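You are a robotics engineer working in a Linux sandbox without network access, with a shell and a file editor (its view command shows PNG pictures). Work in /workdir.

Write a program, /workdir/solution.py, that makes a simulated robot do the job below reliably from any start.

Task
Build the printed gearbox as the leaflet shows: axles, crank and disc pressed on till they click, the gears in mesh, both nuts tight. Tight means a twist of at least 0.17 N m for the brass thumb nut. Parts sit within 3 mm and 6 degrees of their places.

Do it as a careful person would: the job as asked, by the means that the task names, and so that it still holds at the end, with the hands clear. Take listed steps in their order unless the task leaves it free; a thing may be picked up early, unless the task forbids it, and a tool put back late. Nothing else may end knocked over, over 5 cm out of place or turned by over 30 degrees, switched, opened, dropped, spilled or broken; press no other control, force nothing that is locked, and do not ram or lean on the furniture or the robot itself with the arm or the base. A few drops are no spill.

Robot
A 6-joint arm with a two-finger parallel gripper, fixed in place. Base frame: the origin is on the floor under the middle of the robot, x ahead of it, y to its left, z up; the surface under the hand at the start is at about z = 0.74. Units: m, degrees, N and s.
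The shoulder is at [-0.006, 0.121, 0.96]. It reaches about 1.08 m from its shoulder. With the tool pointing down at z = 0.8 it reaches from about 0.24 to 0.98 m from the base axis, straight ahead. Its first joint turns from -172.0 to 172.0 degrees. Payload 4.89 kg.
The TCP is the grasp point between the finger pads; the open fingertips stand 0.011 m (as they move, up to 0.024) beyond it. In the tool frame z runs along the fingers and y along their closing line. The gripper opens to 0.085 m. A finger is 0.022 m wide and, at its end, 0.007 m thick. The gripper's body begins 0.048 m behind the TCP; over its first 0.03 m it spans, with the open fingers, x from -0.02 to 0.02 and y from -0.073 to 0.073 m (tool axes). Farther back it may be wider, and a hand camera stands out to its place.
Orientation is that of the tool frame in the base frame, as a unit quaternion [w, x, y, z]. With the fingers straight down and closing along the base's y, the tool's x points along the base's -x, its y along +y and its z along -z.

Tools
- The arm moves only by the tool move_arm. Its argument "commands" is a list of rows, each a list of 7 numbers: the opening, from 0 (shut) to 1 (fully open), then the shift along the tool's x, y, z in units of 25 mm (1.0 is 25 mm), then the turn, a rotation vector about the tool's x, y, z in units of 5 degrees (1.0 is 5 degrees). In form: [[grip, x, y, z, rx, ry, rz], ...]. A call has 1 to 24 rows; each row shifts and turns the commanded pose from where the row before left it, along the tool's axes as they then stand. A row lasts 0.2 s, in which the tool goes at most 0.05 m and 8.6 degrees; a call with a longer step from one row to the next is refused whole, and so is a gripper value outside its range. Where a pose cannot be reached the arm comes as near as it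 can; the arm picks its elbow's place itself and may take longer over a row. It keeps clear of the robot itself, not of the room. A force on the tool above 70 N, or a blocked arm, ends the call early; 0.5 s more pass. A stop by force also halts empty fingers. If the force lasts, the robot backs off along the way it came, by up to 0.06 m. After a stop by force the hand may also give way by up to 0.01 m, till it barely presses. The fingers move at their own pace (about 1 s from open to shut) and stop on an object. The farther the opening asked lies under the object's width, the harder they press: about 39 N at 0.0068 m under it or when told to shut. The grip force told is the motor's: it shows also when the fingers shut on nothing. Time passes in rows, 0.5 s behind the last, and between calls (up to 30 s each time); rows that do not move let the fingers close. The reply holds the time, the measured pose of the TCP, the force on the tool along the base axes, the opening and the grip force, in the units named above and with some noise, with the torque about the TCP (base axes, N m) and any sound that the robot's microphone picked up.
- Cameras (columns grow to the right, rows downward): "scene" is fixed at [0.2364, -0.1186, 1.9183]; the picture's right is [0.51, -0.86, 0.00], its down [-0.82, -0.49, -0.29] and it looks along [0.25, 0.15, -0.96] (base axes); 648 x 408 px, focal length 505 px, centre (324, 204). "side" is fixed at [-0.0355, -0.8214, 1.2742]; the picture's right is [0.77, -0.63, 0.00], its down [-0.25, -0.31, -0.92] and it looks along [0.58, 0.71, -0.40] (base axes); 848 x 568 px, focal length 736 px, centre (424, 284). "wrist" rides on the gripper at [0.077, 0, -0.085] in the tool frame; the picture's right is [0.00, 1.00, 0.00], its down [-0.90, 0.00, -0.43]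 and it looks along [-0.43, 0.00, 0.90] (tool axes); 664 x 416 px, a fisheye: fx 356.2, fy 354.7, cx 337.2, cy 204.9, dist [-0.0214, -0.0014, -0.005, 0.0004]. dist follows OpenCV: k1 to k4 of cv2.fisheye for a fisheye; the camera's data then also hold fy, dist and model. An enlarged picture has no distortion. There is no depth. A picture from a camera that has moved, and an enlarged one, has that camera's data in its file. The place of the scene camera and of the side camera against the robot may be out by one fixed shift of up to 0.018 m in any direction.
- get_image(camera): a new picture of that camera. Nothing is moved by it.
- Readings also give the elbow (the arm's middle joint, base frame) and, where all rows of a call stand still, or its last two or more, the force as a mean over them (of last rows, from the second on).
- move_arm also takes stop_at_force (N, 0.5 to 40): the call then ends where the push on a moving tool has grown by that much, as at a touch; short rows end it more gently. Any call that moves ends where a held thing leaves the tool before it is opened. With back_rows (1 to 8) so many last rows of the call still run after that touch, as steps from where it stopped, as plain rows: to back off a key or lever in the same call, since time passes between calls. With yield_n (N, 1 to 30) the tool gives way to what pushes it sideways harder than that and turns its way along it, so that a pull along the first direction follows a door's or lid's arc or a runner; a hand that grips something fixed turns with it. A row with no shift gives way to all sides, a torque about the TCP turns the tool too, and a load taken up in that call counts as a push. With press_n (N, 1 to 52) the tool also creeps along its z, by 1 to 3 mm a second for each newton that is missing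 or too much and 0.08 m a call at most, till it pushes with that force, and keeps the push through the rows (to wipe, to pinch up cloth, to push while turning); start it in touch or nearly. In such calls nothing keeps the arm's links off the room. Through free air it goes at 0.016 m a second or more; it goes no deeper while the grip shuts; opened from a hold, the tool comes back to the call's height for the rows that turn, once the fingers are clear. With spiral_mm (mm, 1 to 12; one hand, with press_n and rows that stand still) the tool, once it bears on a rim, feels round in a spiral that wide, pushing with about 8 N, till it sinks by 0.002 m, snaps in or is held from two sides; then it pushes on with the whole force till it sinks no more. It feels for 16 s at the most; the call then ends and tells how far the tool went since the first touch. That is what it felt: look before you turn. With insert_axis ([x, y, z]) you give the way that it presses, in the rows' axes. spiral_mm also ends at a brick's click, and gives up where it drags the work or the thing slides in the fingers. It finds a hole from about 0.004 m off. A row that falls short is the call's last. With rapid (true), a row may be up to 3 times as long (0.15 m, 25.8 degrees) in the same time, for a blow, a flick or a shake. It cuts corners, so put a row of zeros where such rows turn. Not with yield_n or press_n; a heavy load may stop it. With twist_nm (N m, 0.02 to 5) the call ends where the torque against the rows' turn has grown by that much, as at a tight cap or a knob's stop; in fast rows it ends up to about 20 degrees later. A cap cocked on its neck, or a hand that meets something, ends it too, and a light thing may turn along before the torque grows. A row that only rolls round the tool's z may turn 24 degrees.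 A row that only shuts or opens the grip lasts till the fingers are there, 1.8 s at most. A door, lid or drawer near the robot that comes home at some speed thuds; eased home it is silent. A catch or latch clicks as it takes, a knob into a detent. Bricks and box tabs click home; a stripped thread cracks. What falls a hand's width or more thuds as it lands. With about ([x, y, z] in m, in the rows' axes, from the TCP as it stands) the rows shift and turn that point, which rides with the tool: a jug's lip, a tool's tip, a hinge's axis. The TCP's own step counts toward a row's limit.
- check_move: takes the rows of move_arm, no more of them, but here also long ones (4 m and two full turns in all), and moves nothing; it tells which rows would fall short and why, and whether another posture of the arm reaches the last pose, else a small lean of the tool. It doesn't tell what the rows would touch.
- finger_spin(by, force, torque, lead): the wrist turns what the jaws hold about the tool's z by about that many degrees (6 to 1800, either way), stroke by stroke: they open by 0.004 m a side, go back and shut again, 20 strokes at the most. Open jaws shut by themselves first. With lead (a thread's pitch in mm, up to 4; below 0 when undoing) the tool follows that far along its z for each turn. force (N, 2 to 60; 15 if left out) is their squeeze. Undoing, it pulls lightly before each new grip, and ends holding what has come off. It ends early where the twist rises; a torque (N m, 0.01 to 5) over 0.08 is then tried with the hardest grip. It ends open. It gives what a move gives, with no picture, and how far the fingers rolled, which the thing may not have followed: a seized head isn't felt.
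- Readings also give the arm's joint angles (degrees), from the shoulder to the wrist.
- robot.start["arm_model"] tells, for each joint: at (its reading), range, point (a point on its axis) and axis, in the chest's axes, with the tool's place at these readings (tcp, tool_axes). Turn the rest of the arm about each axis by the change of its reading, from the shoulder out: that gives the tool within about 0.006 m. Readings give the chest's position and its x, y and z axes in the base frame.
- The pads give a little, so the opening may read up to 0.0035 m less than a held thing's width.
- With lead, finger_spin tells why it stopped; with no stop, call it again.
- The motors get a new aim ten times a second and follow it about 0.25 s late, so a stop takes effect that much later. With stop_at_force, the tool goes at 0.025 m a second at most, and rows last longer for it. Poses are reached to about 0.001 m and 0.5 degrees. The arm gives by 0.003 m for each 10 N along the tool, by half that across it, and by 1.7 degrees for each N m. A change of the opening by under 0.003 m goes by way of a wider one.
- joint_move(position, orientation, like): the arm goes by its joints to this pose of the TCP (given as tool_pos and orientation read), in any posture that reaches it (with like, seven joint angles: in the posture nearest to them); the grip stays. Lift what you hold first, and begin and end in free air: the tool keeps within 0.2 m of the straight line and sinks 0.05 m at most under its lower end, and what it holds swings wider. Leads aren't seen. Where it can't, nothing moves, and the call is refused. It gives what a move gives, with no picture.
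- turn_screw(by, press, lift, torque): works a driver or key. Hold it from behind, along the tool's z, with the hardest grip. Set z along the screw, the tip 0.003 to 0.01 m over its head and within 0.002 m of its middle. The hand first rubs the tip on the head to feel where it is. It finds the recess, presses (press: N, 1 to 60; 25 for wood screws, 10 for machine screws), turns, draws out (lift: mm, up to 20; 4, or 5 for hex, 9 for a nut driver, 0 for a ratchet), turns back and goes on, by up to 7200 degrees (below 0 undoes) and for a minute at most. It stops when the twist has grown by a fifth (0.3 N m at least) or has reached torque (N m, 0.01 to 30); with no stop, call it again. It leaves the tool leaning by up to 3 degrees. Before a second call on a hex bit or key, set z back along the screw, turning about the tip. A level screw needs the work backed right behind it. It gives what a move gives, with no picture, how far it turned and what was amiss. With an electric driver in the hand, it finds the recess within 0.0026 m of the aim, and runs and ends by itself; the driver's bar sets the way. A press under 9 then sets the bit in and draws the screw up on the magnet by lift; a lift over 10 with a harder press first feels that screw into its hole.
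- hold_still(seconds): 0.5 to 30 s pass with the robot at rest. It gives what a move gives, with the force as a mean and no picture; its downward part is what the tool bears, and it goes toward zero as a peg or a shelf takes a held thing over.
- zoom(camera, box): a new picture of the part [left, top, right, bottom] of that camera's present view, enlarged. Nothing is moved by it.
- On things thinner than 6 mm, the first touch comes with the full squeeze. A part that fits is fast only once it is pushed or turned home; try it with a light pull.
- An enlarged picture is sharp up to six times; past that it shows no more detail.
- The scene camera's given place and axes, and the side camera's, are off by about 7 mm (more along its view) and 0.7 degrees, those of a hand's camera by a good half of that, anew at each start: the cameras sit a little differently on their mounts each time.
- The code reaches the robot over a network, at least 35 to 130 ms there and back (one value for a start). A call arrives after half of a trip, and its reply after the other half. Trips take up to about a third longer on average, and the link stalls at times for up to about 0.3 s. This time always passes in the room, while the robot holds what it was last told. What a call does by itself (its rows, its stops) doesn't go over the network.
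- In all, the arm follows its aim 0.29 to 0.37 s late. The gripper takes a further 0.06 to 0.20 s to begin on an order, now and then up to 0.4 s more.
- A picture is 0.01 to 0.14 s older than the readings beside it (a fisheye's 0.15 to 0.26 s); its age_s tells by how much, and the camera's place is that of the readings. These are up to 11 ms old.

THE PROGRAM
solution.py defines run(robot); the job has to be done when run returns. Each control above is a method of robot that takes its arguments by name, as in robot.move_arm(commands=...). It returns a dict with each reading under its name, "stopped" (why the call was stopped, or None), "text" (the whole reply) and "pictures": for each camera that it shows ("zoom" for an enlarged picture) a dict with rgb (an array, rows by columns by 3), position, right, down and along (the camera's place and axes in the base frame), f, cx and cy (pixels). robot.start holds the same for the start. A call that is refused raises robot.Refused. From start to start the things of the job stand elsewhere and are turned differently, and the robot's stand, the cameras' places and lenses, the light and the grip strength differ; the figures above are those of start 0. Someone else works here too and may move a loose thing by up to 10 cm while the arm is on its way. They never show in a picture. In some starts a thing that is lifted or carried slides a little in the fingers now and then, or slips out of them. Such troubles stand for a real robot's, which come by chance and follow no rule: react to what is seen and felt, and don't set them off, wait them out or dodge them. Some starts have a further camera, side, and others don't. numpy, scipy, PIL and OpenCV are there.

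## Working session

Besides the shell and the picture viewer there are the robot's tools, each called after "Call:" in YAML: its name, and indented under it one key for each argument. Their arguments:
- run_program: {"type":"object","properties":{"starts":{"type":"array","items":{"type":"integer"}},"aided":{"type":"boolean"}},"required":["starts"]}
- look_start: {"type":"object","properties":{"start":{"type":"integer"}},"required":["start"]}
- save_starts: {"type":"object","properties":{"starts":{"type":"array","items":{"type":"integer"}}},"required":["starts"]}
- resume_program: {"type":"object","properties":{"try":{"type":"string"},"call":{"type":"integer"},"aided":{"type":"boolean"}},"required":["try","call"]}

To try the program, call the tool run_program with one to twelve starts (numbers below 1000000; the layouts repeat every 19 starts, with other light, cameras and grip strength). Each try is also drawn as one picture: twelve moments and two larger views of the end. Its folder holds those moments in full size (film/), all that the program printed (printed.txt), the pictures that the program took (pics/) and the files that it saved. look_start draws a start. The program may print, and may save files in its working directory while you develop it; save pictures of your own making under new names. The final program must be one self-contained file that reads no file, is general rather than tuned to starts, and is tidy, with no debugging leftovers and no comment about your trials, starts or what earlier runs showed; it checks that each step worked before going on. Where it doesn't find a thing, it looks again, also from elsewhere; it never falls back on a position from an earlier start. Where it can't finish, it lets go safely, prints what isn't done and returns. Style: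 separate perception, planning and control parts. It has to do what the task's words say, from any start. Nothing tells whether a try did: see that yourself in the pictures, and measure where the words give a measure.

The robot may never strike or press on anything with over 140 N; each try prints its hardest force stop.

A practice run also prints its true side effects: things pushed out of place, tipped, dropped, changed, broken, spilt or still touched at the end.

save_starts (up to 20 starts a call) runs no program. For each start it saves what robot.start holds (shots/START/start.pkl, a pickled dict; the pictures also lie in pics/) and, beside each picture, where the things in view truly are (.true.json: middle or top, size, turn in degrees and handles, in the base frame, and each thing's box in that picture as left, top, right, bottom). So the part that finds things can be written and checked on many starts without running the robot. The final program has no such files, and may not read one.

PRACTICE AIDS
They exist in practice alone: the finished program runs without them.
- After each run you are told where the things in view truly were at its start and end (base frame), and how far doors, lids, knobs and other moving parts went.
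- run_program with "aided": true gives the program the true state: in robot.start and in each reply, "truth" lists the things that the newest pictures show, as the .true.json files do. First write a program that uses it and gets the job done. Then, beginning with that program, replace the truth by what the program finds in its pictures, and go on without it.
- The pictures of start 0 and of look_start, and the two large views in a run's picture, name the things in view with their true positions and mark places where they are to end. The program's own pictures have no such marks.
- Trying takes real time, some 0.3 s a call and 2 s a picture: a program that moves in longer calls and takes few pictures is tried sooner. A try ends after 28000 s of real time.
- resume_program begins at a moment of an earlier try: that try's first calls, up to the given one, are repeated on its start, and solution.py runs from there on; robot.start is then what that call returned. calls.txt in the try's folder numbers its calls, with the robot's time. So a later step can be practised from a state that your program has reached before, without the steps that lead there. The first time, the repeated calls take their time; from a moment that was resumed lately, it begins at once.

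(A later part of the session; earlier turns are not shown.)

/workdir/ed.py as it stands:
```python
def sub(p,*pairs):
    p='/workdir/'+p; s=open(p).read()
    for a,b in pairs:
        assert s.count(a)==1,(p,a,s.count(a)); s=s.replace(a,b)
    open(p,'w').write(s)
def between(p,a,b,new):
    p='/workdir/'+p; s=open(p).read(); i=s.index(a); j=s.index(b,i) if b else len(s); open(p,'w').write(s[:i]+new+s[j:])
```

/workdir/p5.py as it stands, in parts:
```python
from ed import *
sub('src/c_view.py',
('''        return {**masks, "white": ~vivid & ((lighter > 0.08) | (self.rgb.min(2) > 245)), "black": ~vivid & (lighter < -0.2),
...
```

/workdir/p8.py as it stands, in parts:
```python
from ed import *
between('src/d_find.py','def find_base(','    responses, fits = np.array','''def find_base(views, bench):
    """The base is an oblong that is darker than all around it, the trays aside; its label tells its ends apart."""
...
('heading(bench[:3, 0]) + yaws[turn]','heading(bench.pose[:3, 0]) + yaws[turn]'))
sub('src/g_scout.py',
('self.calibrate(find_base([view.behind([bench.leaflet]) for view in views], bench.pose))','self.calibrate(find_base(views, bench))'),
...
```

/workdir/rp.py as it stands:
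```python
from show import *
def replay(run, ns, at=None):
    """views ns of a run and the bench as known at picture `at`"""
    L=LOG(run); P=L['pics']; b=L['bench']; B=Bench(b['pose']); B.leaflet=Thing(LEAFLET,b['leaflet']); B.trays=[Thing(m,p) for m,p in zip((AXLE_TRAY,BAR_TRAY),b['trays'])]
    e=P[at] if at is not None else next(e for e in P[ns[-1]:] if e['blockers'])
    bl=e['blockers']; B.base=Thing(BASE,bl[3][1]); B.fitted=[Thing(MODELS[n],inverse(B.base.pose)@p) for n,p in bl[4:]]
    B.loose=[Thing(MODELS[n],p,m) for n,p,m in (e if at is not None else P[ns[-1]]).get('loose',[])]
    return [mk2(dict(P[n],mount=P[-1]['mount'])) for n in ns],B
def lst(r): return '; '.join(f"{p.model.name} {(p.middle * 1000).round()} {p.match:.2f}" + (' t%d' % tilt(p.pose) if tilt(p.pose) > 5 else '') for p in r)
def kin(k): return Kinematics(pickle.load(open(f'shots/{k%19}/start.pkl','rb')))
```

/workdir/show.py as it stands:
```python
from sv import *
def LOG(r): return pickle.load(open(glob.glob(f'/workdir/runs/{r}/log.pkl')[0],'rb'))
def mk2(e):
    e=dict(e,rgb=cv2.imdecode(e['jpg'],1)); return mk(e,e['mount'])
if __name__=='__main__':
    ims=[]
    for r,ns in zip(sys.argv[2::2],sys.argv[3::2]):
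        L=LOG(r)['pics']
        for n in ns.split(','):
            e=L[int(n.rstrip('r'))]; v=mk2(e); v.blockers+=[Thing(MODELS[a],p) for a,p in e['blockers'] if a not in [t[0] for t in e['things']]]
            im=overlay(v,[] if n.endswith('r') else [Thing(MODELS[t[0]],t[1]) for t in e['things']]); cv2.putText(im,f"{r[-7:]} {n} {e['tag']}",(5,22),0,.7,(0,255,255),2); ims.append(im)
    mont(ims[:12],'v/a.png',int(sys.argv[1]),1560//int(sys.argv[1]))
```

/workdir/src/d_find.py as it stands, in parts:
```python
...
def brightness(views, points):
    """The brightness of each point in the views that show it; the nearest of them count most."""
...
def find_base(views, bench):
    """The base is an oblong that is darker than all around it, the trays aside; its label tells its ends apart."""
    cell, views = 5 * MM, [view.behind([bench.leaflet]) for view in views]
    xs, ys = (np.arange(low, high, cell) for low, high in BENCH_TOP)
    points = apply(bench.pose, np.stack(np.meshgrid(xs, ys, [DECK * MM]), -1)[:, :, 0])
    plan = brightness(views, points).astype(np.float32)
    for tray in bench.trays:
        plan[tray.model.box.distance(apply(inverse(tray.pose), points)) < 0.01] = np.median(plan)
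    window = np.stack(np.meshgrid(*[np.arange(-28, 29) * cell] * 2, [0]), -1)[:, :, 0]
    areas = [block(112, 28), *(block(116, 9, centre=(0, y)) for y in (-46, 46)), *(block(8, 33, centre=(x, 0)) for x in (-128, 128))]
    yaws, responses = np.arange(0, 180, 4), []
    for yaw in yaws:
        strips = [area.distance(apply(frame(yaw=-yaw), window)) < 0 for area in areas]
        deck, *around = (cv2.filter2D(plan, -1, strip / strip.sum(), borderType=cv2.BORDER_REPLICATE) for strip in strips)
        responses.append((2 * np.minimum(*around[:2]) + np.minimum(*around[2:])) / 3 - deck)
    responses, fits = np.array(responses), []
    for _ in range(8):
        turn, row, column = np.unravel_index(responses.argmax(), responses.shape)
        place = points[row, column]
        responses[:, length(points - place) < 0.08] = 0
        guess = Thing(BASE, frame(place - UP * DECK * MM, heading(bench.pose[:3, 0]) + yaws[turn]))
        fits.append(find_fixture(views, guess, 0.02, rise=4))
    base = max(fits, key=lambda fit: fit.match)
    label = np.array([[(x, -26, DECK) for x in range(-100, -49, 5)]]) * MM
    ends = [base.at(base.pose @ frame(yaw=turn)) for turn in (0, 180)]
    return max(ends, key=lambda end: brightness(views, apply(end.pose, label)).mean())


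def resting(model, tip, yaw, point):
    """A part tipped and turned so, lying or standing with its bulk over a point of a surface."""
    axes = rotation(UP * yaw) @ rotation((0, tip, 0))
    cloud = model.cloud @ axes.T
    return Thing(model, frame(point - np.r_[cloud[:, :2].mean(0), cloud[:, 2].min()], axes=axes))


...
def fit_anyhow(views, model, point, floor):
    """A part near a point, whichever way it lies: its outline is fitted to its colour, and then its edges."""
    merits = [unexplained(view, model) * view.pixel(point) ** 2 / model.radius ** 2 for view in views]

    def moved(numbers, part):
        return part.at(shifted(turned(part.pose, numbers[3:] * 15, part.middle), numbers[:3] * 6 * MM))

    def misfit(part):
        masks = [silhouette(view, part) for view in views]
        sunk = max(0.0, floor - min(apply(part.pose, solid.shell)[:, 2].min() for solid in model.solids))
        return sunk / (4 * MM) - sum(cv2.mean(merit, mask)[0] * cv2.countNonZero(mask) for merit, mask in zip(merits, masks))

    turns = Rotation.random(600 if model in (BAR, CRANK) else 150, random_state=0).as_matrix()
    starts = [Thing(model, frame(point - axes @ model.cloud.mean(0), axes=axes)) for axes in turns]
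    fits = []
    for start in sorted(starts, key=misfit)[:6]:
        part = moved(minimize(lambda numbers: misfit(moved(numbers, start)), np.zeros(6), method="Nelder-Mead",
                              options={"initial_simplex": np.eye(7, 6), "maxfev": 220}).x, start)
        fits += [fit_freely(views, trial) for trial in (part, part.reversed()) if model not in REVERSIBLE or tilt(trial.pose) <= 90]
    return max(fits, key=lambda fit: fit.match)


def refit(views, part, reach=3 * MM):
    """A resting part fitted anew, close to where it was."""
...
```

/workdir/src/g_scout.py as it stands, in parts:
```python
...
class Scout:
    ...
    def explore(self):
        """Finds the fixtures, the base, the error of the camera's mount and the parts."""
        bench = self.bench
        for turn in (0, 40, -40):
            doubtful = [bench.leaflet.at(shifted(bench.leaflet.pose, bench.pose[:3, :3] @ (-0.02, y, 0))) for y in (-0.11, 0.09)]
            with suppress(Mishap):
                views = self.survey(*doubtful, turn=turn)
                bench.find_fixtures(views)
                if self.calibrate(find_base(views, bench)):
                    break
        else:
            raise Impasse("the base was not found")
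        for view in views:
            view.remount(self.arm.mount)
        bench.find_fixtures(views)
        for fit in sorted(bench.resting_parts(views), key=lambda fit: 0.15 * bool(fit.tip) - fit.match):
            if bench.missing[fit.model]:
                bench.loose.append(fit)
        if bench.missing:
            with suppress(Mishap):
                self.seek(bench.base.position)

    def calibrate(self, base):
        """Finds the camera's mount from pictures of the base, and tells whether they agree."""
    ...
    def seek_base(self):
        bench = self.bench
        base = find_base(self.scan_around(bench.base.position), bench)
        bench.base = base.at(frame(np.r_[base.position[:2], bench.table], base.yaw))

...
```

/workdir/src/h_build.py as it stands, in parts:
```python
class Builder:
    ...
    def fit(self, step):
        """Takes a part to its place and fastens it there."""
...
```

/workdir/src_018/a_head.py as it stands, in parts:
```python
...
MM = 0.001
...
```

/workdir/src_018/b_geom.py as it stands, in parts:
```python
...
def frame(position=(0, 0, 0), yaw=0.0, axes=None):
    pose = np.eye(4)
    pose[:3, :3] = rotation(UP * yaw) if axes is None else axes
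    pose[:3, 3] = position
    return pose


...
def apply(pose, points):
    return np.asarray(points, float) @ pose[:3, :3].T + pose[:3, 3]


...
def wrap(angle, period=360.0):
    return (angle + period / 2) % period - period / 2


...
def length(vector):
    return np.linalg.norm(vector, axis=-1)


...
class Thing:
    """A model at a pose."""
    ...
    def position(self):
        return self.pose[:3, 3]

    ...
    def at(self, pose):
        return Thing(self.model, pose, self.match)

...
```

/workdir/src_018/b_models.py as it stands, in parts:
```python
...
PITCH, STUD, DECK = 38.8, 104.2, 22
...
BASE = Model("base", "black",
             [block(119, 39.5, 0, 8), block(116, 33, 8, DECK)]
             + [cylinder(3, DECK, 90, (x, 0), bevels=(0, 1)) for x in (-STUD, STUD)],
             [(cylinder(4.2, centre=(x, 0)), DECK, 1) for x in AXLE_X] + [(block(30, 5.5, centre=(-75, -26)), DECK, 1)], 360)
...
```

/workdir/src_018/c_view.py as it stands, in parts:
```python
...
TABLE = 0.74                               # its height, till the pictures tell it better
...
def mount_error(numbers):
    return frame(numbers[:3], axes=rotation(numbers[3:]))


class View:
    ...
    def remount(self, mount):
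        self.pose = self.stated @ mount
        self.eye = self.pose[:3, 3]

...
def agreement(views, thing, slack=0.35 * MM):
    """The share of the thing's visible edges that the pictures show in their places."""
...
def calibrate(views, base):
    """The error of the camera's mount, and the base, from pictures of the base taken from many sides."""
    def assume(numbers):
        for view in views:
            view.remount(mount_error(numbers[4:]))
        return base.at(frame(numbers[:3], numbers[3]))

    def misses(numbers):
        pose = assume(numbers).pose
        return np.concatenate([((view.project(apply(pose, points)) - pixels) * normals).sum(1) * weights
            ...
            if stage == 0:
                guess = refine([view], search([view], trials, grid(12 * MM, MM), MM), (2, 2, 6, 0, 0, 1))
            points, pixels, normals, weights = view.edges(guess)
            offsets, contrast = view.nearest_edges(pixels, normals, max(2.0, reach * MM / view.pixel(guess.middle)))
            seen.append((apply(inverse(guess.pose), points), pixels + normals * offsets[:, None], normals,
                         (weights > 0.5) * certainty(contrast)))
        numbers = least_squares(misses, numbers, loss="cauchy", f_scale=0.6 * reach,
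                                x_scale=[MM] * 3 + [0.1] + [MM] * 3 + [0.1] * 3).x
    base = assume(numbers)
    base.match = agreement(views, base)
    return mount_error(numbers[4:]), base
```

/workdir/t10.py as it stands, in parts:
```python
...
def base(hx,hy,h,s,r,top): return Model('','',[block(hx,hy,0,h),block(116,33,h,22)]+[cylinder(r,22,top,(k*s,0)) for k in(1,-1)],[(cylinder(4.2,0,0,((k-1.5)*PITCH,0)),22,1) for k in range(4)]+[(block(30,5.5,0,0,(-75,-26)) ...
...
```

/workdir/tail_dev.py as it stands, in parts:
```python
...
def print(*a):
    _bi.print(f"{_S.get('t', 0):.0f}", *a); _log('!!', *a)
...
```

```bash
cd /workdir; for r in 39 43 48 49; do echo "--- $r"; grep -a -n "slipped out" runs/018_start$r/trace.txt | cut -d: -f1 | while read n; do sed -n "$((n-3)),$((n+60))p" runs/018_start$r/trace.txt | grep -av "send<travel\|send<set_f\|send<rise\| pic \| base " | tr -s ' ' | cut -c1-170 | head -17; echo; done; done
```

```text
--- 39
 195.2 in hand axle SLID moved [-0.7 0. 0. ] tilt 0.0 m 0.81 (was 0.85)
 197.2 send<fetch [762.5 543. 843.2] held@[ 83.8 409.4 13.7] F [0.0, -0.2, 0.1] Mz 0.01 gap 0.0076 20.8 
 202.0 !! the axle at x = 58 mm: it slipped out of the fingers
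 206.9 on pin axle [ 0. 0. 10.4] yaw 0.0 m 0.04
 211.3 on pin axle [ 0. 0. -2.] yaw 0.0 m 0.04
 219.1 on pin axle [ 0. -0. -0.] yaw 0.0 m 0.02
 232.6 resting 2s axle [683. 164. 765.] 0.78 t90; axle [501. 164. 765.] 0.52 t90
 238.3 fit axle [715.2 159.7 765.1] yaw -187.6 tilt 90.0 m 0.48
 241.7 fit axle [715.3 159.7 765.1] yaw -187.8 tilt 90.0 m 0.45
 247.1 fit axle [647.8 170.6 765.1] yaw -7.4 tilt 90.0 m 0.79
 250.7 fit axle [715.2 159.9 765.1] yaw -187.6 tilt 90.0 m 0.49
 254.1 fit axle [716.9 159.7 765.1] yaw -187.5 tilt 90.0 m 0.53
 259.5 fit axle [717.2 161.5 765.1] yaw -187.4 tilt 90.0 m 0.80
 259.5 grip 2s pitch 8 yaw -7 held [-55.4 -0. 30.5] w 0.008 o 0.022 direct True cost 10.7
 268.4 refit axle [717.2 161.2 765.1] yaw -187.3 tilt 90.0 m 0.87 moved [ 0.1 -0.2 0. ]
 270.1 send<grasp [658.8 169.2 788. ] F [0.1, 1.1, 0.5] Mz 0.02 gap 0.0218 0.0 
 271.6 in hand axle moved [ 0.1 0.2 -0. ] tilt 90.0 m 0.89 (was 0.87)

 1125.4 in hand thumb nut moved [ 0.1 0.1 -0. ] tilt 0.0 m 0.69 (was 0.70)
 1127.7 send<fetch [752.7 630.9 794.6] held@[ 49.6 491.8 7.7] F [-0.5, -1.0, 0.3] Mz -0.03 gap 0.0 16.9 stopped in row 5: the held thing left the tool; the commanded pose
 1127.7 !! the thumb nut at x = 104 mm: it slipped out of the fingers
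 1140.6 resting 0s thumb nut [758. 632. 745.] 0.86
 1143.1 fit thumb nut [757.7 631.7 739.1] yaw 0.0 tilt 0.0 m 0.75
 1144.9 fit thumb nut [757.8 631.7 739.1] yaw 0.0 tilt 0.0 m 0.76
 1144.9 grip 1s pitch 8 yaw 60 held [ 1. 0. 26.2] w 0.025 o 0.039 direct False cost 6.2
 1150.0 refit thumb nut [757.5 631.7 739.1] yaw 0.0 tilt 0.0 m 0.70 moved [-0.3 -0. 0. ]
 1152.0 send<grasp [756.6 629.2 765.3] F [0.3, 0.7, 0.1] Mz 0.01 gap 0.0382 0.1 
 1153.5 in hand thumb nut moved [-0.5 -0.1 0.1] tilt 0.0 m 0.75 (was 0.70)
 1155.5 send<fetch [756.1 629.3 794.6] held@[ 53.5 491.5 7. ] F [0.6, 0.6, -0.9] Mz -0.01 gap 0.024 21.2 
 1158.8 in hand thumb nut moved [-0. 0. -0.] tilt 0.0 m 0.63 (was 0.75)
 1161.5 in hand thumb nut moved [0. 0. 0.] tilt 0.0 m 0.63 (was 0.63)
 1164.8 send<park [650.5 453. 771.3] held@[ -4.1 294.2 -16.3] F [-0.1, 1.1, 0.3] Mz -0.02 gap 0.024 20.5 
 1171.3 fit thumb nut [652.6 454.8 745.1] yaw 0.0 tilt 0.0 m 0.72
 1171.3 grip 0s pitch 0 yaw 30 held [ 0. 0. 25.7] w 0.025 o 0.039 direct True cost 0.1
 1175.8 refit thumb nut [652.5 454.5 745.1] yaw 0.0 tilt 0.0 m 0.77 moved [-0.1 -0.3 0. ]

--- 43
 1027.2 in hand thumb nut moved [ 0.1 0.1 -0. ] tilt 0.0 m 0.75 (was 0.72)
 1029.5 send<fetch [ 768.9 -217.6 800. ] held@[156.8 179.7 13.8] F [-0.3, -0.6, -0.3] Mz 0.01 gap 0.0 28.2 stopped in row 5: the held thing left the tool; the commanded p
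 1029.5 !! the thumb nut at x = 104 mm: it slipped out of the fingers
 1045.1 resting 0s thumb nut [ 769. -216. 750.] 0.64
 1049.2 fit thumb nut [ 769.7 -215.4 744.5] yaw 0.0 tilt 0.0 m 0.76
 1050.9 fit thumb nut [ 769.4 -215.5 744.5] yaw 0.0 tilt 0.0 m 0.74
 1050.9 grip 0s pitch 0 yaw -30 held [ 0. 0. 25.7] w 0.025 o 0.039 direct True cost 0.1
 1055.7 refit thumb nut [ 769.7 -215.5 744.5] yaw 0.0 tilt 0.0 m 0.76 moved [0.3 0. 0. ]
 1057.5 send<grasp [ 770.3 -215.2 770.1] F [0.4, -0.5, 0.3] Mz -0.01 gap 0.0386 0.1 
 1059.1 in hand thumb nut moved [ 0.4 -0. -0. ] tilt 0.0 m 0.74 (was 0.76)
 1060.9 send<fetch [ 770. -215.6 801.1] held@[156.4 182. 15.1] F [-0.6, -0.6, -1.0] Mz 0.03 gap 0.0248 35.2 
 1064.3 in hand thumb nut moved [0. 0.2 0.1] tilt 0.0 m 0.56 (was 0.74)
 1065.8 send<sink [ 625.5 -338.9 861.9] held@[104.2 0.1 75.8] F [0.5, 0.5, -1.2] Mz -0.01 gap 0.0248 35.3 
 1067.1 send<sink [ 625.3 -338.5 857.8] held@[103.9 0.3 71.7] F [-0.2, 0.2, 0.1] Mz 0.0 gap 0.0248 34.8 
 1068.5 send<lower [ 625.4 -338.7 852.6] held@[104. 0.2 66.5] F [-0.6, 0.7, -0.5] Mz -0.03 gap 0.0248 35.4 stopped in row 4: the force on the tool changed by as much as w
 1072.9 send<lower [ 624.6 -338.1 846. ] held@[103.1 0.3 59.9] F [-1.8, 0.9, 1.6] Mz 0.01 gap 0.0245 34.9 ['the tool went since the first touch: [-0.0005, 0.0003, 0.0]'] 
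 1074.1 send<lower [ 624.6 -338.2 846. ] held@[103.2 0.2 59.9] F [0.3, -0.1, 0.4] Mz 0.03 gap 0.0245 34.6 stopped in row 3: the force on the tool changed by as much as wa

--- 48
 239.3 in hand short spacer moved [-0. 0.3 0. ] tilt 0.0 m 0.77 (was 0.85)
 240.9 send<fetch [724.4 176.1 793.9] held@[-128.7 70.7 8.2] F [-0.1, 0.6, 0.3] Mz 0.0 gap 0.0178 43.9 
 245.0 !! the short spacer at x = -19 mm: it slipped out of the fingers
 249.5 on pin short spacer [ 0. 0. 12.4] yaw 0.0 m 0.12
 253.4 on pin short spacer [0. 0. 1.7] yaw 0.0 m 0.12
 258.9 on pin short spacer [-0. 0. 49.6] yaw 0.0 m 0.08
 272.6 resting 11s short spacer [671. 103. 766.] 0.67; short spacer [625. 99. 766.] 0.43; short spacer [590. 293. 754.] 0.42 t90; short spacer [626. 145. 766.] 0.40
 287.7 fit short spacer [670.8 103.2 761.1] yaw 0.0 tilt 0.0 m 0.74
 289.4 fit short spacer [670.8 103.2 761.1] yaw 0.0 tilt 0.0 m 0.69
 289.4 grip 2s pitch 0 yaw 0 held [ 8. 0. 25.4] w 0.018 o 0.032 direct True cost 3.4
 296.2 refit short spacer [670.7 103.1 761.1] yaw 0.0 tilt 0.0 m 0.78 moved [-0.1 -0.2 0. ]
 298.0 send<grasp [679.3 102.7 786.6] F [-0.6, 0.1, -0.2] Mz 0.0 gap 0.0318 0.0 
 299.7 in hand short spacer moved [0.2 0.2 0. ] tilt 0.0 m 0.77 (was 0.78)
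 301.5 send<fetch [678.8 103.7 816.1] held@[-55.5 17.5 30. ] F [-0.8, -0.3, 0.5] Mz -0.01 gap 0.0176 44.3 
 306.4 in hand short spacer moved [0. 0.1 0.4] tilt 0.0 m 0.70 (was 0.77)
 308.6 send<sink [651.7 58.3 849.6] held@[-20. -0.2 63.1] F [0.5, -0.2, 0.2] Mz 0.01 gap 0.0176 43.5 
 309.9 send<sink [650.9 58.2 845.8] held@[-19.9 -1. 59.3] F [-0.1, 0.2, -0.4] Mz -0.02 gap 0.0176 43.4 

 621.2 in hand pillar moved [-0.2 -0.1 0. ] tilt 0.0 m 0.83 (was 0.86)
 623.0 send<fetch [790.1 160.8 822.6] held@[-113.6 136.7 8. ] F [1.0, 0.6, 0.3] Mz -0.01 gap 0.018 43.9 
 626.0 !! the pillar at x = -104 mm: it slipped out of the fingers
 630.5 on pin pillar [ 0. -0. 26.5] yaw 0.0 m 0.08
 633.4 on pin pillar [-0. 0. 24.5] yaw 0.0 m 0.06
 639.1 on pin pillar [ 0. -0. 9.4] yaw 0.0 m 0.14
 652.6 resting 0s pillar [756. 161. 762.] 0.96
 656.3 fit pillar [755.2 161.2 739.1] yaw 0.0 tilt 0.0 m 0.85
 658.0 fit pillar [755.4 160.9 739.1] yaw 0.0 tilt 0.0 m 0.84
 658.0 grip 0s pitch 0 yaw 0 held [ 0. 0. 53.9] w 0.018 o 0.032 direct True cost 0.0
 662.8 refit pillar [755.5 161.2 739.1] yaw 0.0 tilt 0.0 m 0.86 moved [0.1 0.3 0. ]
 664.8 send<grasp [755.7 161.6 791.9] F [0.5, 0.8, 0.4] Mz -0.03 gap 0.0316 0.0 
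 666.5 in hand pillar moved [ 0.2 0.3 -0. ] tilt 0.0 m 0.77 (was 0.86)
 668.3 send<fetch [754.7 160.8 821.5] held@[-113.4 101.8 7.9] F [0.8, 0.6, 0.3] Mz 0.01 gap 0.0179 44.3 
 673.1 in hand pillar moved [-0. 0.1 0.1] tilt 0.0 m 0.68 (was 0.77)
 674.5 send<sink [652.4 152.3 888.7] held@[-104.1 0.2 75. ] F [-0.7, 0.0, -0.1] Mz 0.0 gap 0.0179 43.6 
 675.8 send<sink [652.2 153.4 885.8] held@[-104.8 -0. 72.1] F [0.1, 0.1, -0.7] Mz -0.01 gap 0.0179 43.7 

--- 49
 1089.6 in hand thumb nut moved [ 0.1 -0.7 0. ] tilt 0.0 m 0.80 (was 0.79)
 1091.4 send<fetch [827.7 472.5 795.3] held@[-299.4 -526.6 9. ] F [-0.3, 0.3, -1.2] Mz -0.01 gap 0.0246 30.2 
 1093.5 !! the thumb nut at x = 104 mm: it slipped out of the fingers
 1102.4 on pin thumb nut [ 0. 0. -2.] yaw 0.0 m 0.00
 1109.2 on pin thumb nut [-0. 0. 5.5] yaw 0.0 m 0.09
 1116.0 on pin thumb nut [-0. -0. 5.2] yaw 0.0 m 0.12
 1129.1 resting 0s thumb nut [833. 454. 745.] 0.83
 1132.7 fit thumb nut [832.3 454. 738.8] yaw 0.0 tilt 0.0 m 0.77
 1134.4 fit thumb nut [832.4 453.7 738.8] yaw 0.0 tilt 0.0 m 0.78
 1134.4 grip 0s pitch 0 yaw 15 held [ 0. 0. 25.7] w 0.025 o 0.039 direct True cost 0.1
 1138.7 refit thumb nut [832.4 453.6 738.8] yaw 0.0 tilt 0.0 m 0.75 moved [-0. -0.1 0. ]
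 1140.5 send<grasp [832.5 452.3 764.7] F [0.1, -1.2, -0.3] Mz -0.02 gap 0.0389 0.1 
 1142.1 in hand thumb nut moved [ 0.2 -0.6 0. ] tilt 0.0 m 0.76 (was 0.75)
 1143.9 send<fetch [832.4 452.4 794.6] held@[-304.3 -509.2 7.8] F [-0.4, 0.7, -1.3] Mz -0.01 gap 0.0249 29.8 
 1150.6 in hand thumb nut moved [-0. -0.1 -0.3] tilt 0.0 m 0.49 (was 0.76)
 1150.6 in hand SWING thumb nut moved [-0. -0.1 -0.3] tilt 0.0 m 0.49 (was 0.76)
 1152.1 send<sink [375.9 -14.6 862.5] held@[103.4 0.6 76.1] F [0.5, 0.3, -0.4] Mz 0.0 gap 0.0249 30.1 
```

```bash
cd /workdir; cat > t70.py <<'E'
from rp import *
for r in sys.argv[1:]:
    P=LOG(r)['pics']; ns=[e['n'] for e in P if e['tag'].startswith('calibrate')][-9:]
    ns=[n for n in ns if ns[-1]-n<9]
    views,B=replay(r,ns)
    label = np.array([[(x, y, DECK) for x in range(-103, -46, 2)] for y in (-29,-26,-23)]) * MM
    ends = [B.base.at(B.base.pose @ frame(yaw=turn)) for turn in (0, 180)]
    print(r[5:],len(ns),'agree',[round(float(agreement(views,e)),2) for e in ends],'bright %.2f'%(brightness(views,apply(ends[0].pose,label)).mean()-brightness(views,apply(ends[1].pose,label)).mean()),flush=True)
E
R=$(ls runs | grep "^01[4-8]_"); (python t70.py $(echo "$R" | awk 'NR%2') > v/o1.txt & python t70.py $(echo "$R" | awk 'NR%2==0') > v/o2.txt; wait); sort v/o1.txt v/o2.txt | paste - -
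```

```text
tart0 8 agree [0.91, 0.83] bright 0.53	tart1 9 agree [0.86, 0.78] bright 0.46
tart1 9 agree [0.87, 0.79] bright 0.52	tart10 9 agree [0.88, 0.79] bright 0.53
tart11 9 agree [0.87, 0.79] bright 0.52	tart12 9 agree [0.87, 0.79] bright 0.63
tart13 9 agree [0.86, 0.78] bright 0.70	tart14 9 agree [0.87, 0.79] bright 0.61
tart15 9 agree [0.88, 0.79] bright 0.48	tart16 9 agree [0.89, 0.8] bright 0.42
tart16 9 agree [0.9, 0.81] bright 0.43	tart17 9 agree [0.86, 0.78] bright 0.78
tart18 9 agree [0.9, 0.81] bright 0.64	tart2 9 agree [0.87, 0.79] bright 0.59
tart2 9 agree [0.88, 0.8] bright 0.59	tart20 9 agree [0.83, 0.75] bright 0.54
tart21 9 agree [0.79, 0.71] bright 0.70	tart22 9 agree [0.86, 0.78] bright 0.47
tart26 9 agree [0.84, 0.77] bright 0.65	tart27 9 agree [0.86, 0.78] bright 0.55
tart28 9 agree [0.89, 0.81] bright 0.65	tart3 9 agree [0.88, 0.8] bright 0.54
tart3 9 agree [0.89, 0.81] bright 0.54	tart36 9 agree [0.88, 0.8] bright 0.85
tart37 9 agree [0.88, 0.79] bright 0.59	tart38 9 agree [0.85, 0.77] bright 0.36
tart39 9 agree [0.89, 0.8] bright 0.44	tart4 9 agree [0.9, 0.81] bright 0.61
tart42 9 agree [0.89, 0.81] bright 0.45	tart43 9 agree [0.85, 0.76] bright 0.67
tart44 8 agree [0.88, 0.8] bright 0.40	tart48 9 agree [0.83, 0.75] bright 0.62
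tart49 9 agree [0.77, 0.86] bright -0.41	tart5 9 agree [0.88, 0.79] bright 0.51
tart50 9 agree [0.84, 0.76] bright 0.76	tart6 8 agree [0.9, 0.81] bright 0.36
tart7 9 agree [0.82, 0.74] bright 0.67	tart7 9 agree [0.82, 0.74] bright 0.68
tart8 9 agree [0.85, 0.77] bright 0.52	tart9 9 agree [0.9, 0.81] bright 0.47
```

```bash
cd /workdir
cat > p9.py <<'E'
from ed import *
between('src/d_find.py','''    base = max(fits, key=lambda fit: fit.match)
    label =''','def resting(','''    return max(fits, key=lambda fit: fit.match)


''')
sub('src/d_find.py',('''the trays aside; its label tells its ends apart."""''','''the trays aside. Its ends are not told apart."""'''))
sub('src/c_view.py',('''    base = assume(numbers)
    base.match = agreement(views, base)
    return mount_error(numbers[4:]), base
''','''    ends = [Thing(BASE, assume(numbers).pose @ frame(yaw=turn)) for turn in (0, 180)]
    for end in ends:
        end.match = agreement(views, end)
    return mount_error(numbers[4:]), max(ends, key=lambda end: end.match)
'''),('''"""The error of the camera's mount, and the base, from pictures of the base taken from many sides."""''',
'''"""The error of the camera's mount, and the base with its label at the right end, from pictures of it from many sides."""'''))
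sub('src/g_scout.py',('''bench.base = base.at(frame(np.r_[base.position[:2], bench.table], base.yaw))''',
'''bench.base = base.at(frame(np.r_[base.position[:2], bench.table], bench.base.yaw + wrap(base.yaw - bench.base.yaw, 180)))'''))
E
python p9.py; cat > t71.py <<'E'
from rp import *
import time
# whole chain: survey -> find_base -> calibrate, from both ends
for r in sys.argv[1:]:
    P=LOG(r)['pics']; ns=[e['n'] for e in P if e['tag'].startswith('calibrate')][-9:]; ns=[n for n in ns if ns[-1]-n<9]
    views,B=replay(r,list(range(9)),at=-1); true=B.base; M=P[-1]['mount']
    cal,_=replay(r,ns)
    for v in views+cal: v.remount(np.eye(4))
    B.pose[2,3]=TABLE; b=find_base(views,B); out=[]
    for turn in (0,180):
        t=time.time(); m,f=calibrate(cal,b.at(b.pose@frame(yaw=turn)))
        out.append('yaw %.1f d %.1f m %.2f mount %.1f (%.0fs)'%(wrap(f.yaw-true.yaw),length(f.position-true.position)*1000,f.match,length((m-M)[:3,3])*1000,time.time()-t))
    print(r[4:],' | '.join(out),flush=True)
E
R=$(ls runs | grep "^01[7-8]_"); (python t71.py $(echo "$R" | awk 'NR%2') > v/o1.txt & python t71.py $(echo "$R" | awk 'NR%2==0') > v/o2.txt; wait); sort v/o1.txt v/o2.txt; ls runs/018_start49; grep -c . runs/018_start49/calls.txt; tail -3 runs/018_start49/calls.txt | cut -c1-200
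```

```text
start20 yaw -1.0 d 6.0 m 0.83 mount 0.1 (3s) | yaw -1.0 d 6.0 m 0.83 mount 0.0 (2s)
start21 yaw -0.0 d 0.8 m 0.79 mount 0.1 (3s) | yaw -0.0 d 0.8 m 0.78 mount 0.5 (2s)
start22 yaw 0.1 d 0.9 m 0.86 mount 0.0 (2s) | yaw 0.1 d 0.9 m 0.86 mount 0.0 (1s)
start26 yaw -0.0 d 1.2 m 0.84 mount 0.0 (1s) | yaw -0.0 d 1.2 m 0.84 mount 0.0 (1s)
start27 yaw -0.1 d 1.6 m 0.86 mount 0.0 (2s) | yaw -0.1 d 1.5 m 0.86 mount 0.1 (1s)
start28 yaw -0.1 d 1.7 m 0.89 mount 0.0 (1s) | yaw -0.1 d 1.7 m 0.89 mount 0.0 (1s)
start36 yaw 0.1 d 1.3 m 0.88 mount 0.0 (2s) | yaw 0.1 d 1.3 m 0.87 mount 0.1 (3s)
start37 yaw -0.0 d 0.5 m 0.88 mount 0.0 (1s) | yaw -0.0 d 0.5 m 0.88 mount 0.0 (1s)
start38 yaw 0.2 d 1.5 m 0.85 mount 0.0 (2s) | yaw 0.2 d 1.5 m 0.85 mount 0.0 (1s)
start39 yaw 0.2 d 1.0 m 0.89 mount 0.2 (1s) | yaw 0.2 d 1.0 m 0.89 mount 0.0 (3s)
start42 yaw 1.5 d 4.0 m 0.89 mount 0.0 (1s) | yaw 1.5 d 3.9 m 0.89 mount 0.1 (1s)
start43 yaw -0.2 d 0.7 m 0.85 mount 0.0 (2s) | yaw -0.2 d 0.7 m 0.85 mount 0.0 (2s)
start44 yaw -0.3 d 0.8 m 0.88 mount 0.0 (1s) | yaw -0.3 d 0.8 m 0.88 mount 0.0 (1s)
start48 yaw 0.3 d 1.0 m 0.83 mount 0.0 (1s) | yaw 0.3 d 1.0 m 0.82 mount 0.0 (2s)
start49 yaw -179.6 d 0.7 m 0.86 mount 0.0 (3s) | yaw -179.6 d 0.8 m 0.86 mount 0.1 (1s)
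start50 yaw -0.8 d 1.8 m 0.84 mount 0.1 (3s) | yaw -0.8 d 1.8 m 0.84 mount 0.0 (1s)
calls.txt
film
film.png
log.pkl
pics
printed.txt
solution.py
trace.txt
660
658 1453.5 s move_arm
659 1455.4 s move_arm
660 1456.4 s move_arm
```

```bash
cd /workdir; cat cfg.py tail_drop.py; grep -aoh "heard: [a-z ,]*" runs/01[4-8]_*/trace.txt | sort | uniq -c; for d in runs/017_* runs/018_*; do echo -n "$(basename $d): "; grep -a "tighten" $d/trace.txt | grep -a "spin<\|torque grew" | sed -E 's/.*fingers rolled: ([0-9.]+).*\] *(.*)/\1 \2/; s/.*torque grew.*/OK;/; s/stopped.*twist at the wrist.*/T/; s/the twist at.*/T/' | tr '\n' ' ' | cut -c1-200; echo; done
```

```text
CAP = 1900; SKIP_NUT = True
def DROP(step):
    if 'first' not in _S: _S['first'] = int(_S['rng'].choice([0, 4, 7, 8, 11, 15]))
    return 0.9 if step >= _S['first'] else 0
_wy = Planner.wanted_yaw
def _wy2(self, model):
    a, p = _wy(self, model)
    return (a + TOOTH / 2, p) if model in DRIVEN_BY else (a, p)
Planner.wanted_yaw = _wy2


# ---- induced drops (development only)
import sys as _sys, zlib as _z
class _Dropper:
    def __init__(self, robot):
        self._r = robot; self.rng = np.random.default_rng(_z.crc32(robot.start['pictures']['wrist']['rgb'].tobytes())); self.count = Counter(); _S['rng'] = self.rng
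    def __getattr__(self, n): return getattr(self._r, n)
    def get_image(self, **k):
        r = self._r.get_image(**k); self.truth(r); return r
    def zoom(self, **k):
        r = self._r.zoom(**k); self.truth(r); return r
    def truth(self, r):
        try: self.truth2(r)
        except Exception as e: _log('truth error', repr(e), str(r.get('truth'))[:300])
    def truth2(self, r):
        if _S.get('dropped') == _S.get('step', -1) and r.get('truth'):
            T = r['truth']; T = T if isinstance(T, list) else T.get('things', T); key = STEPS[_S['step']].model.name.split()[0]
            if isinstance(T, dict): T = [t for v in T.values() for t in (v['things'] if isinstance(v, dict) else v)]
            txt = '; '.join(f"{np.array(t['centre']) * 1000} t{t.get('tilt')} y{t.get('yaw')}" for t in T if key in t['name'].split() and ('pillar' in t['name']) == (key == 'pillar'))
            if txt and txt != _S.get('truthtxt'): _S['truthtxt'] = txt; _log('   TRUTH', txt)
    def move_arm(self, commands, **k):
        if _S.get('t', 0) > CAP and not _S.get('capped'): _S['capped'] = 1; raise Impasse('time cap')
        f = _sys._getframe(1); names = []
        while f: names.append(f.f_code.co_name); f = f.f_back
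        arm, st = _S.get('arm'), _S.get('step')
        if arm and arm.held and 'travel' in names and 'line_up' in names and len(commands) > 8 and not self.count[st]:
            self.count[st] += 1
            if self.rng.random() < DROP(st):
                n = int(self.rng.integers(1, len(commands) - 1)); o = (arm.gap + 0.008) / WIDEST
                rows = commands[:n] + [[o, *r[1:]] for r in commands[n:n + 3]]
                self._r.move_arm(commands=rows)
                r = dict(self._r.move_arm(commands=[[0, 0, 0, 0, 0, 0, 0]] * 3)); r['stopped'] = 'stopped in row 1: the held thing left the tool'
                _S['dropped'] = st; print('INDUCED DROP', STEPS[st].model.name, f'row {n} of {len(commands)}'); return r
        return self._r.move_arm(commands=commands, **k)
def _tighten(self, step):
    self.arm.held = None; self.arm.spin(by=360, lead=1.0, torque=0.2); globals()['SEATED'] = 8 * MM
if SKIP_NUT: Builder.tighten = _tighten
_run0 = _run
def _run(robot): _run0(_Dropper(robot))
      3 heard: pop
    197 heard: snap
      3 heard: thud
017_start20: 
017_start21: 1060.0  890.0  180.0 T OK; 1060.0  880.0  190.0 T OK; 

017_start22: 960.0  890.0  287.0 T OK; 980.0  890.0  262.0 T OK; 

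017_start26: 1130.0  890.0  108.0 T OK; 970.0  890.0  294.0 T OK; 

017_start27: 1090.0  890.0  133.0 T OK; 1080.0  890.0  161.0 T 9.0 T OK; 

017_start28: 1140.0  880.0  102.0 T OK; 1110.0  890.0  135.0 T OK; 

017_start36: 990.0  890.0  256.0 T OK; 970.0  890.0  257.0 T OK; 

017_start37: 1070.0  880.0  193.0 T OK; 1080.0  880.0  172.0 T OK; 

018_start38: 1120.0  880.0  123.0 T OK; 1090.0  880.0  171.0 T OK; 

018_start39: 1030.0  880.0  217.0 T 9.0 T OK; 1040.0  880.0  234.0 T OK; 

018_start42: 1070.0  880.0  325.0 T OK; 1060.0  890.0  182.0 T OK; 

018_start43: 1070.0  880.0  180.0 T OK; 1060.0  880.0  190.0 T OK; 

018_start44: 1060.0  890.0  182.0 T OK; 1060.0  890.0  181.0 T OK; 

018_start48: 1140.0  880.0  121.0 T OK; 980.0  880.0  268.0 T OK; 

018_start49: 1060.0  890.0  184.0 T OK; 1070.0  890.0  162.0 T 99.0 T OK; 

018_start50: 1140.0  880.0  106.0 T OK; 970.0  890.0  284.0 T OK; 
```

```bash
cd /workdir; grep -a -B4 -A5 "heard: pop" runs/01[4-8]_*/trace.txt | cut -c6-220 | tr -s ' '; grep -a -A8 "1070.0" runs/018_start49/trace.txt | cut -c1-250 | tr -s ' '
```

```text
014_start3/trace.txt- 161.4 lower<carry_out [608.4 70.5 825.8] held@[-57.5 0.3 -2.3] F [0.0, 0.5, 0.1] Mz 0.02 gap 0.0075 42.0 stopped in row 3: the force on the tool changed by as much as was asked; the co
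014_start3/trace.txt- 167.8 lower<carry_out [607.3 69.8 825.7] held@[-57. -0.3 -2.4] F [-1.1, 0.5, 0.2] Mz -0.05 gap 0.0075 41.7 ['the tool went since the first touch: [-0.0011, -0.0006, 0.0]'] stopped in ro
014_start3/trace.txt- 169.0 lower<carry_out [607.3 69.8 825.6] held@[-57.1 0. -2.4] F [-0.6, 0.4, 0.1] Mz -0.04 gap 0.0075 41.7 stopped in row 3: the force on the tool changed by as much as was asked; the 
014_start3/trace.txt- 169.0 !! the axle at x = -58 mm: it stuck 12 mm above its place
014_start3/trace.txt: 171.1 rise<withdraw [607.3 69.1 908.7] held@[-56.5 -0.1 80.7] F [0.9, 0.4, -0.4] Mz 0.03 gap 0.0075 42.0 ['heard: pop'] 
014_start3/trace.txt- 175.9 travel<line_up [611.5 74.6 908.7] held@[-58.4 0.2 80.6] F [-0.9, 0.0, -0.1] Mz -0.02 gap 0.0075 41.9 
014_start3/trace.txt- 175.9 pic 28 sight<line_up
014_start3/trace.txt- 175.9 in hand axle moved [-0.4 -0.5 0. ] tilt 0.1 m 0.65 (was 0.59)
014_start3/trace.txt- 175.9 base True base [610.5 12.3 738.9] yaw -89.1 tilt 0.0 m 0.75
014_start3/trace.txt- 178.2 sink<line_up [611.1 74.3 840. ] held@[-59. 1.5 11.8] F [0.2, 0.6, -0.2] Mz -0.01 gap 0.0075 41.8 

014_start3/trace.txt- 560.3 lower<carry_out [608.5 -4.2 826. ] held@[19.6 0.7 -3.5] F [0.2, 1.2, -0.3] Mz 0.01 gap 0.008 41.8 stopped in row 3: the force on the tool changed by as much as was asked; the comma
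014_start3/trace.txt- 567.1 lower<carry_out [607.7 -3.9 825.7] held@[20. 0.9 -3.8] F [0.8, -0.2, 0.0] Mz -0.02 gap 0.008 41.6 ['the tool went since the first touch: [-0.0005, 0.0006, -0.0001]'] stopped in row
014_start3/trace.txt- 568.3 lower<carry_out [607.9 -4. 825.7] held@[20.1 1.1 -3.8] F [1.3, -0.7, -0.3] Mz 0.01 gap 0.008 41.9 stopped in row 3: the force on the tool changed by as much as was asked; the comm
014_start3/trace.txt- 568.3 !! the axle at x = 19 mm: it stuck 10 mm above its place
014_start3/trace.txt: 570.4 rise<withdraw [607.5 -4.2 909.5] held@[20.2 0.5 80. ] F [-0.4, 0.7, -0.1] Mz 0.0 gap 0.008 41.4 ['heard: pop'] 
014_start3/trace.txt- 574.7 travel<line_up [610.5 -2.5 910.1] held@[19.7 0. 80.6] F [-0.4, 0.1, 0.0] Mz -0.02 gap 0.008 41.7 
014_start3/trace.txt- 574.7 pic 68 sight<line_up
014_start3/trace.txt- 574.7 in hand axle moved [-0.3 -0.1 0. ] tilt 0.0 m 0.54 (was 0.53)
014_start3/trace.txt- 574.7 base True base [610.1 15.3 738.9] yaw -89.7 tilt 0.0 m 0.79
014_start3/trace.txt- 576.9 sink<line_up [610. -2. 841.5] held@[19.4 -0.1 12. ] F [-0.7, -0.2, -0.3] Mz 0.03 gap 0.008 41.6 

015_start11/trace.txt- 468.2 base True base [477.7 -22.3 738.9] yaw -5.2 tilt 0.0 m 0.86
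015_start11/trace.txt- 470.9 sink<line_up [497.3 -24.6 859. ] held@[19.5 -0.3 63.8] F [0.8, 0.7, -0.1] Mz -0.01 gap 0.028 44.2 
015_start11/trace.txt- 472.4 sink<line_up [497.3 -24.5 853.7] held@[19.3 -0.4 58.5] F [1.2, 0.3, 0.0] Mz 0.02 gap 0.028 43.7 
015_start11/trace.txt- 476.4 lower<fit [497.6 -24.2 819.9] held@[19.7 -0. 24.7] F [0.2, -0.1, 1.5] Mz 0.01 gap 0.028 43.9 stopped in row 17: the force on the tool changed by as much as was asked; the commanded
015_start11/trace.txt: 477.8 lower<fit [497.1 -23.5 823.1] held@[19.2 0.5 27.9] F [1.8, -0.8, 0.6] Mz -0.01 gap 0.028 43.3 ['heard: pop'] 
015_start11/trace.txt- 479.0 lower<fit [496.7 -24. 823.6] held@[18.9 -0. 28.4] F [0.7, -0.4, -0.3] Mz 0.03 gap 0.028 43.3 
015_start11/trace.txt- 481.2 lower<fit [497.6 -23.8 813.5] held@[19.9 0.2 18.3] F [0.0, 0.8, 2.1] Mz 0.0 gap 0.028 43.8 stopped in row 7: the force on the tool changed by as much as was asked; the commanded po
015_start11/trace.txt- 482.4 fasten<fit [498.4 -24.3 813.6] held@[20.8 -0.2 18.4] F [0.4, -0.3, -0.6] Mz -0.03 gap 0.028 43.8 
015_start11/trace.txt- 483.9 set_fingers<let_go [498.4 -24.3 813.6] F [0.8, 0.1, 0.1] Mz -0.03 gap 0.0384 0.2 
015_start11/trace.txt- 485.9 rise<let_go [497.9 -22.8 881.8] F [-0.3, 1.3, 0.1] Mz -0.02 gap 0.0384 0.1 
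 1223.9 spin<tighten [375.7 -13.3 846.3] F [0.2, 0.4, 0.0] Mz 0.01 gap 0.0372 0.1 ['fingers rolled: 1070.0', 'strokes: 7'] 
 1225.5 send<set_fingers [375.7 -13.3 846.4] F [0.0, -1.2, -0.1] Mz 0.0 gap 0.0239 30.1 
 1226.8 send<tighten [375.7 -13.3 846.4] F [-0.4, 0.4, -0.1] Mz -0.04 gap 0.0239 29.8 
 1288.2 spin<tighten [375.9 -13.1 844.5] F [0.4, 0.5, -0.9] Mz -0.03 gap 0.0371 0.0 ['fingers rolled: 890.0', 'strokes: 6'] 
 1289.6 send<set_fingers [375.9 -13.1 844.5] F [0.6, 0.5, 0.3] Mz -0.02 gap 0.0242 29.9 
 1290.9 send<tighten [375.9 -13.2 844.5] F [0.1, 0.5, 0.5] Mz -0.05 gap 0.0242 29.8 
 1323.7 spin<tighten [375.3 -12.9 844.2] F [1.7, -0.1, -0.8] Mz -0.02 gap 0.0363 0.2 ['fingers rolled: 162.0', 'strokes: 4'] the twist at the wrist rose to the torque asked for
 1325.2 send<set_fingers [375.3 -12.9 844.2] F [0.2, 0.0, 1.2] Mz 0.09 gap 0.0243 29.4 
 1326.8 send<tighten [375.3 -12.7 844.2] F [1.0, 0.6, -0.1] Mz 0.08 gap 0.0251 29.5 
```

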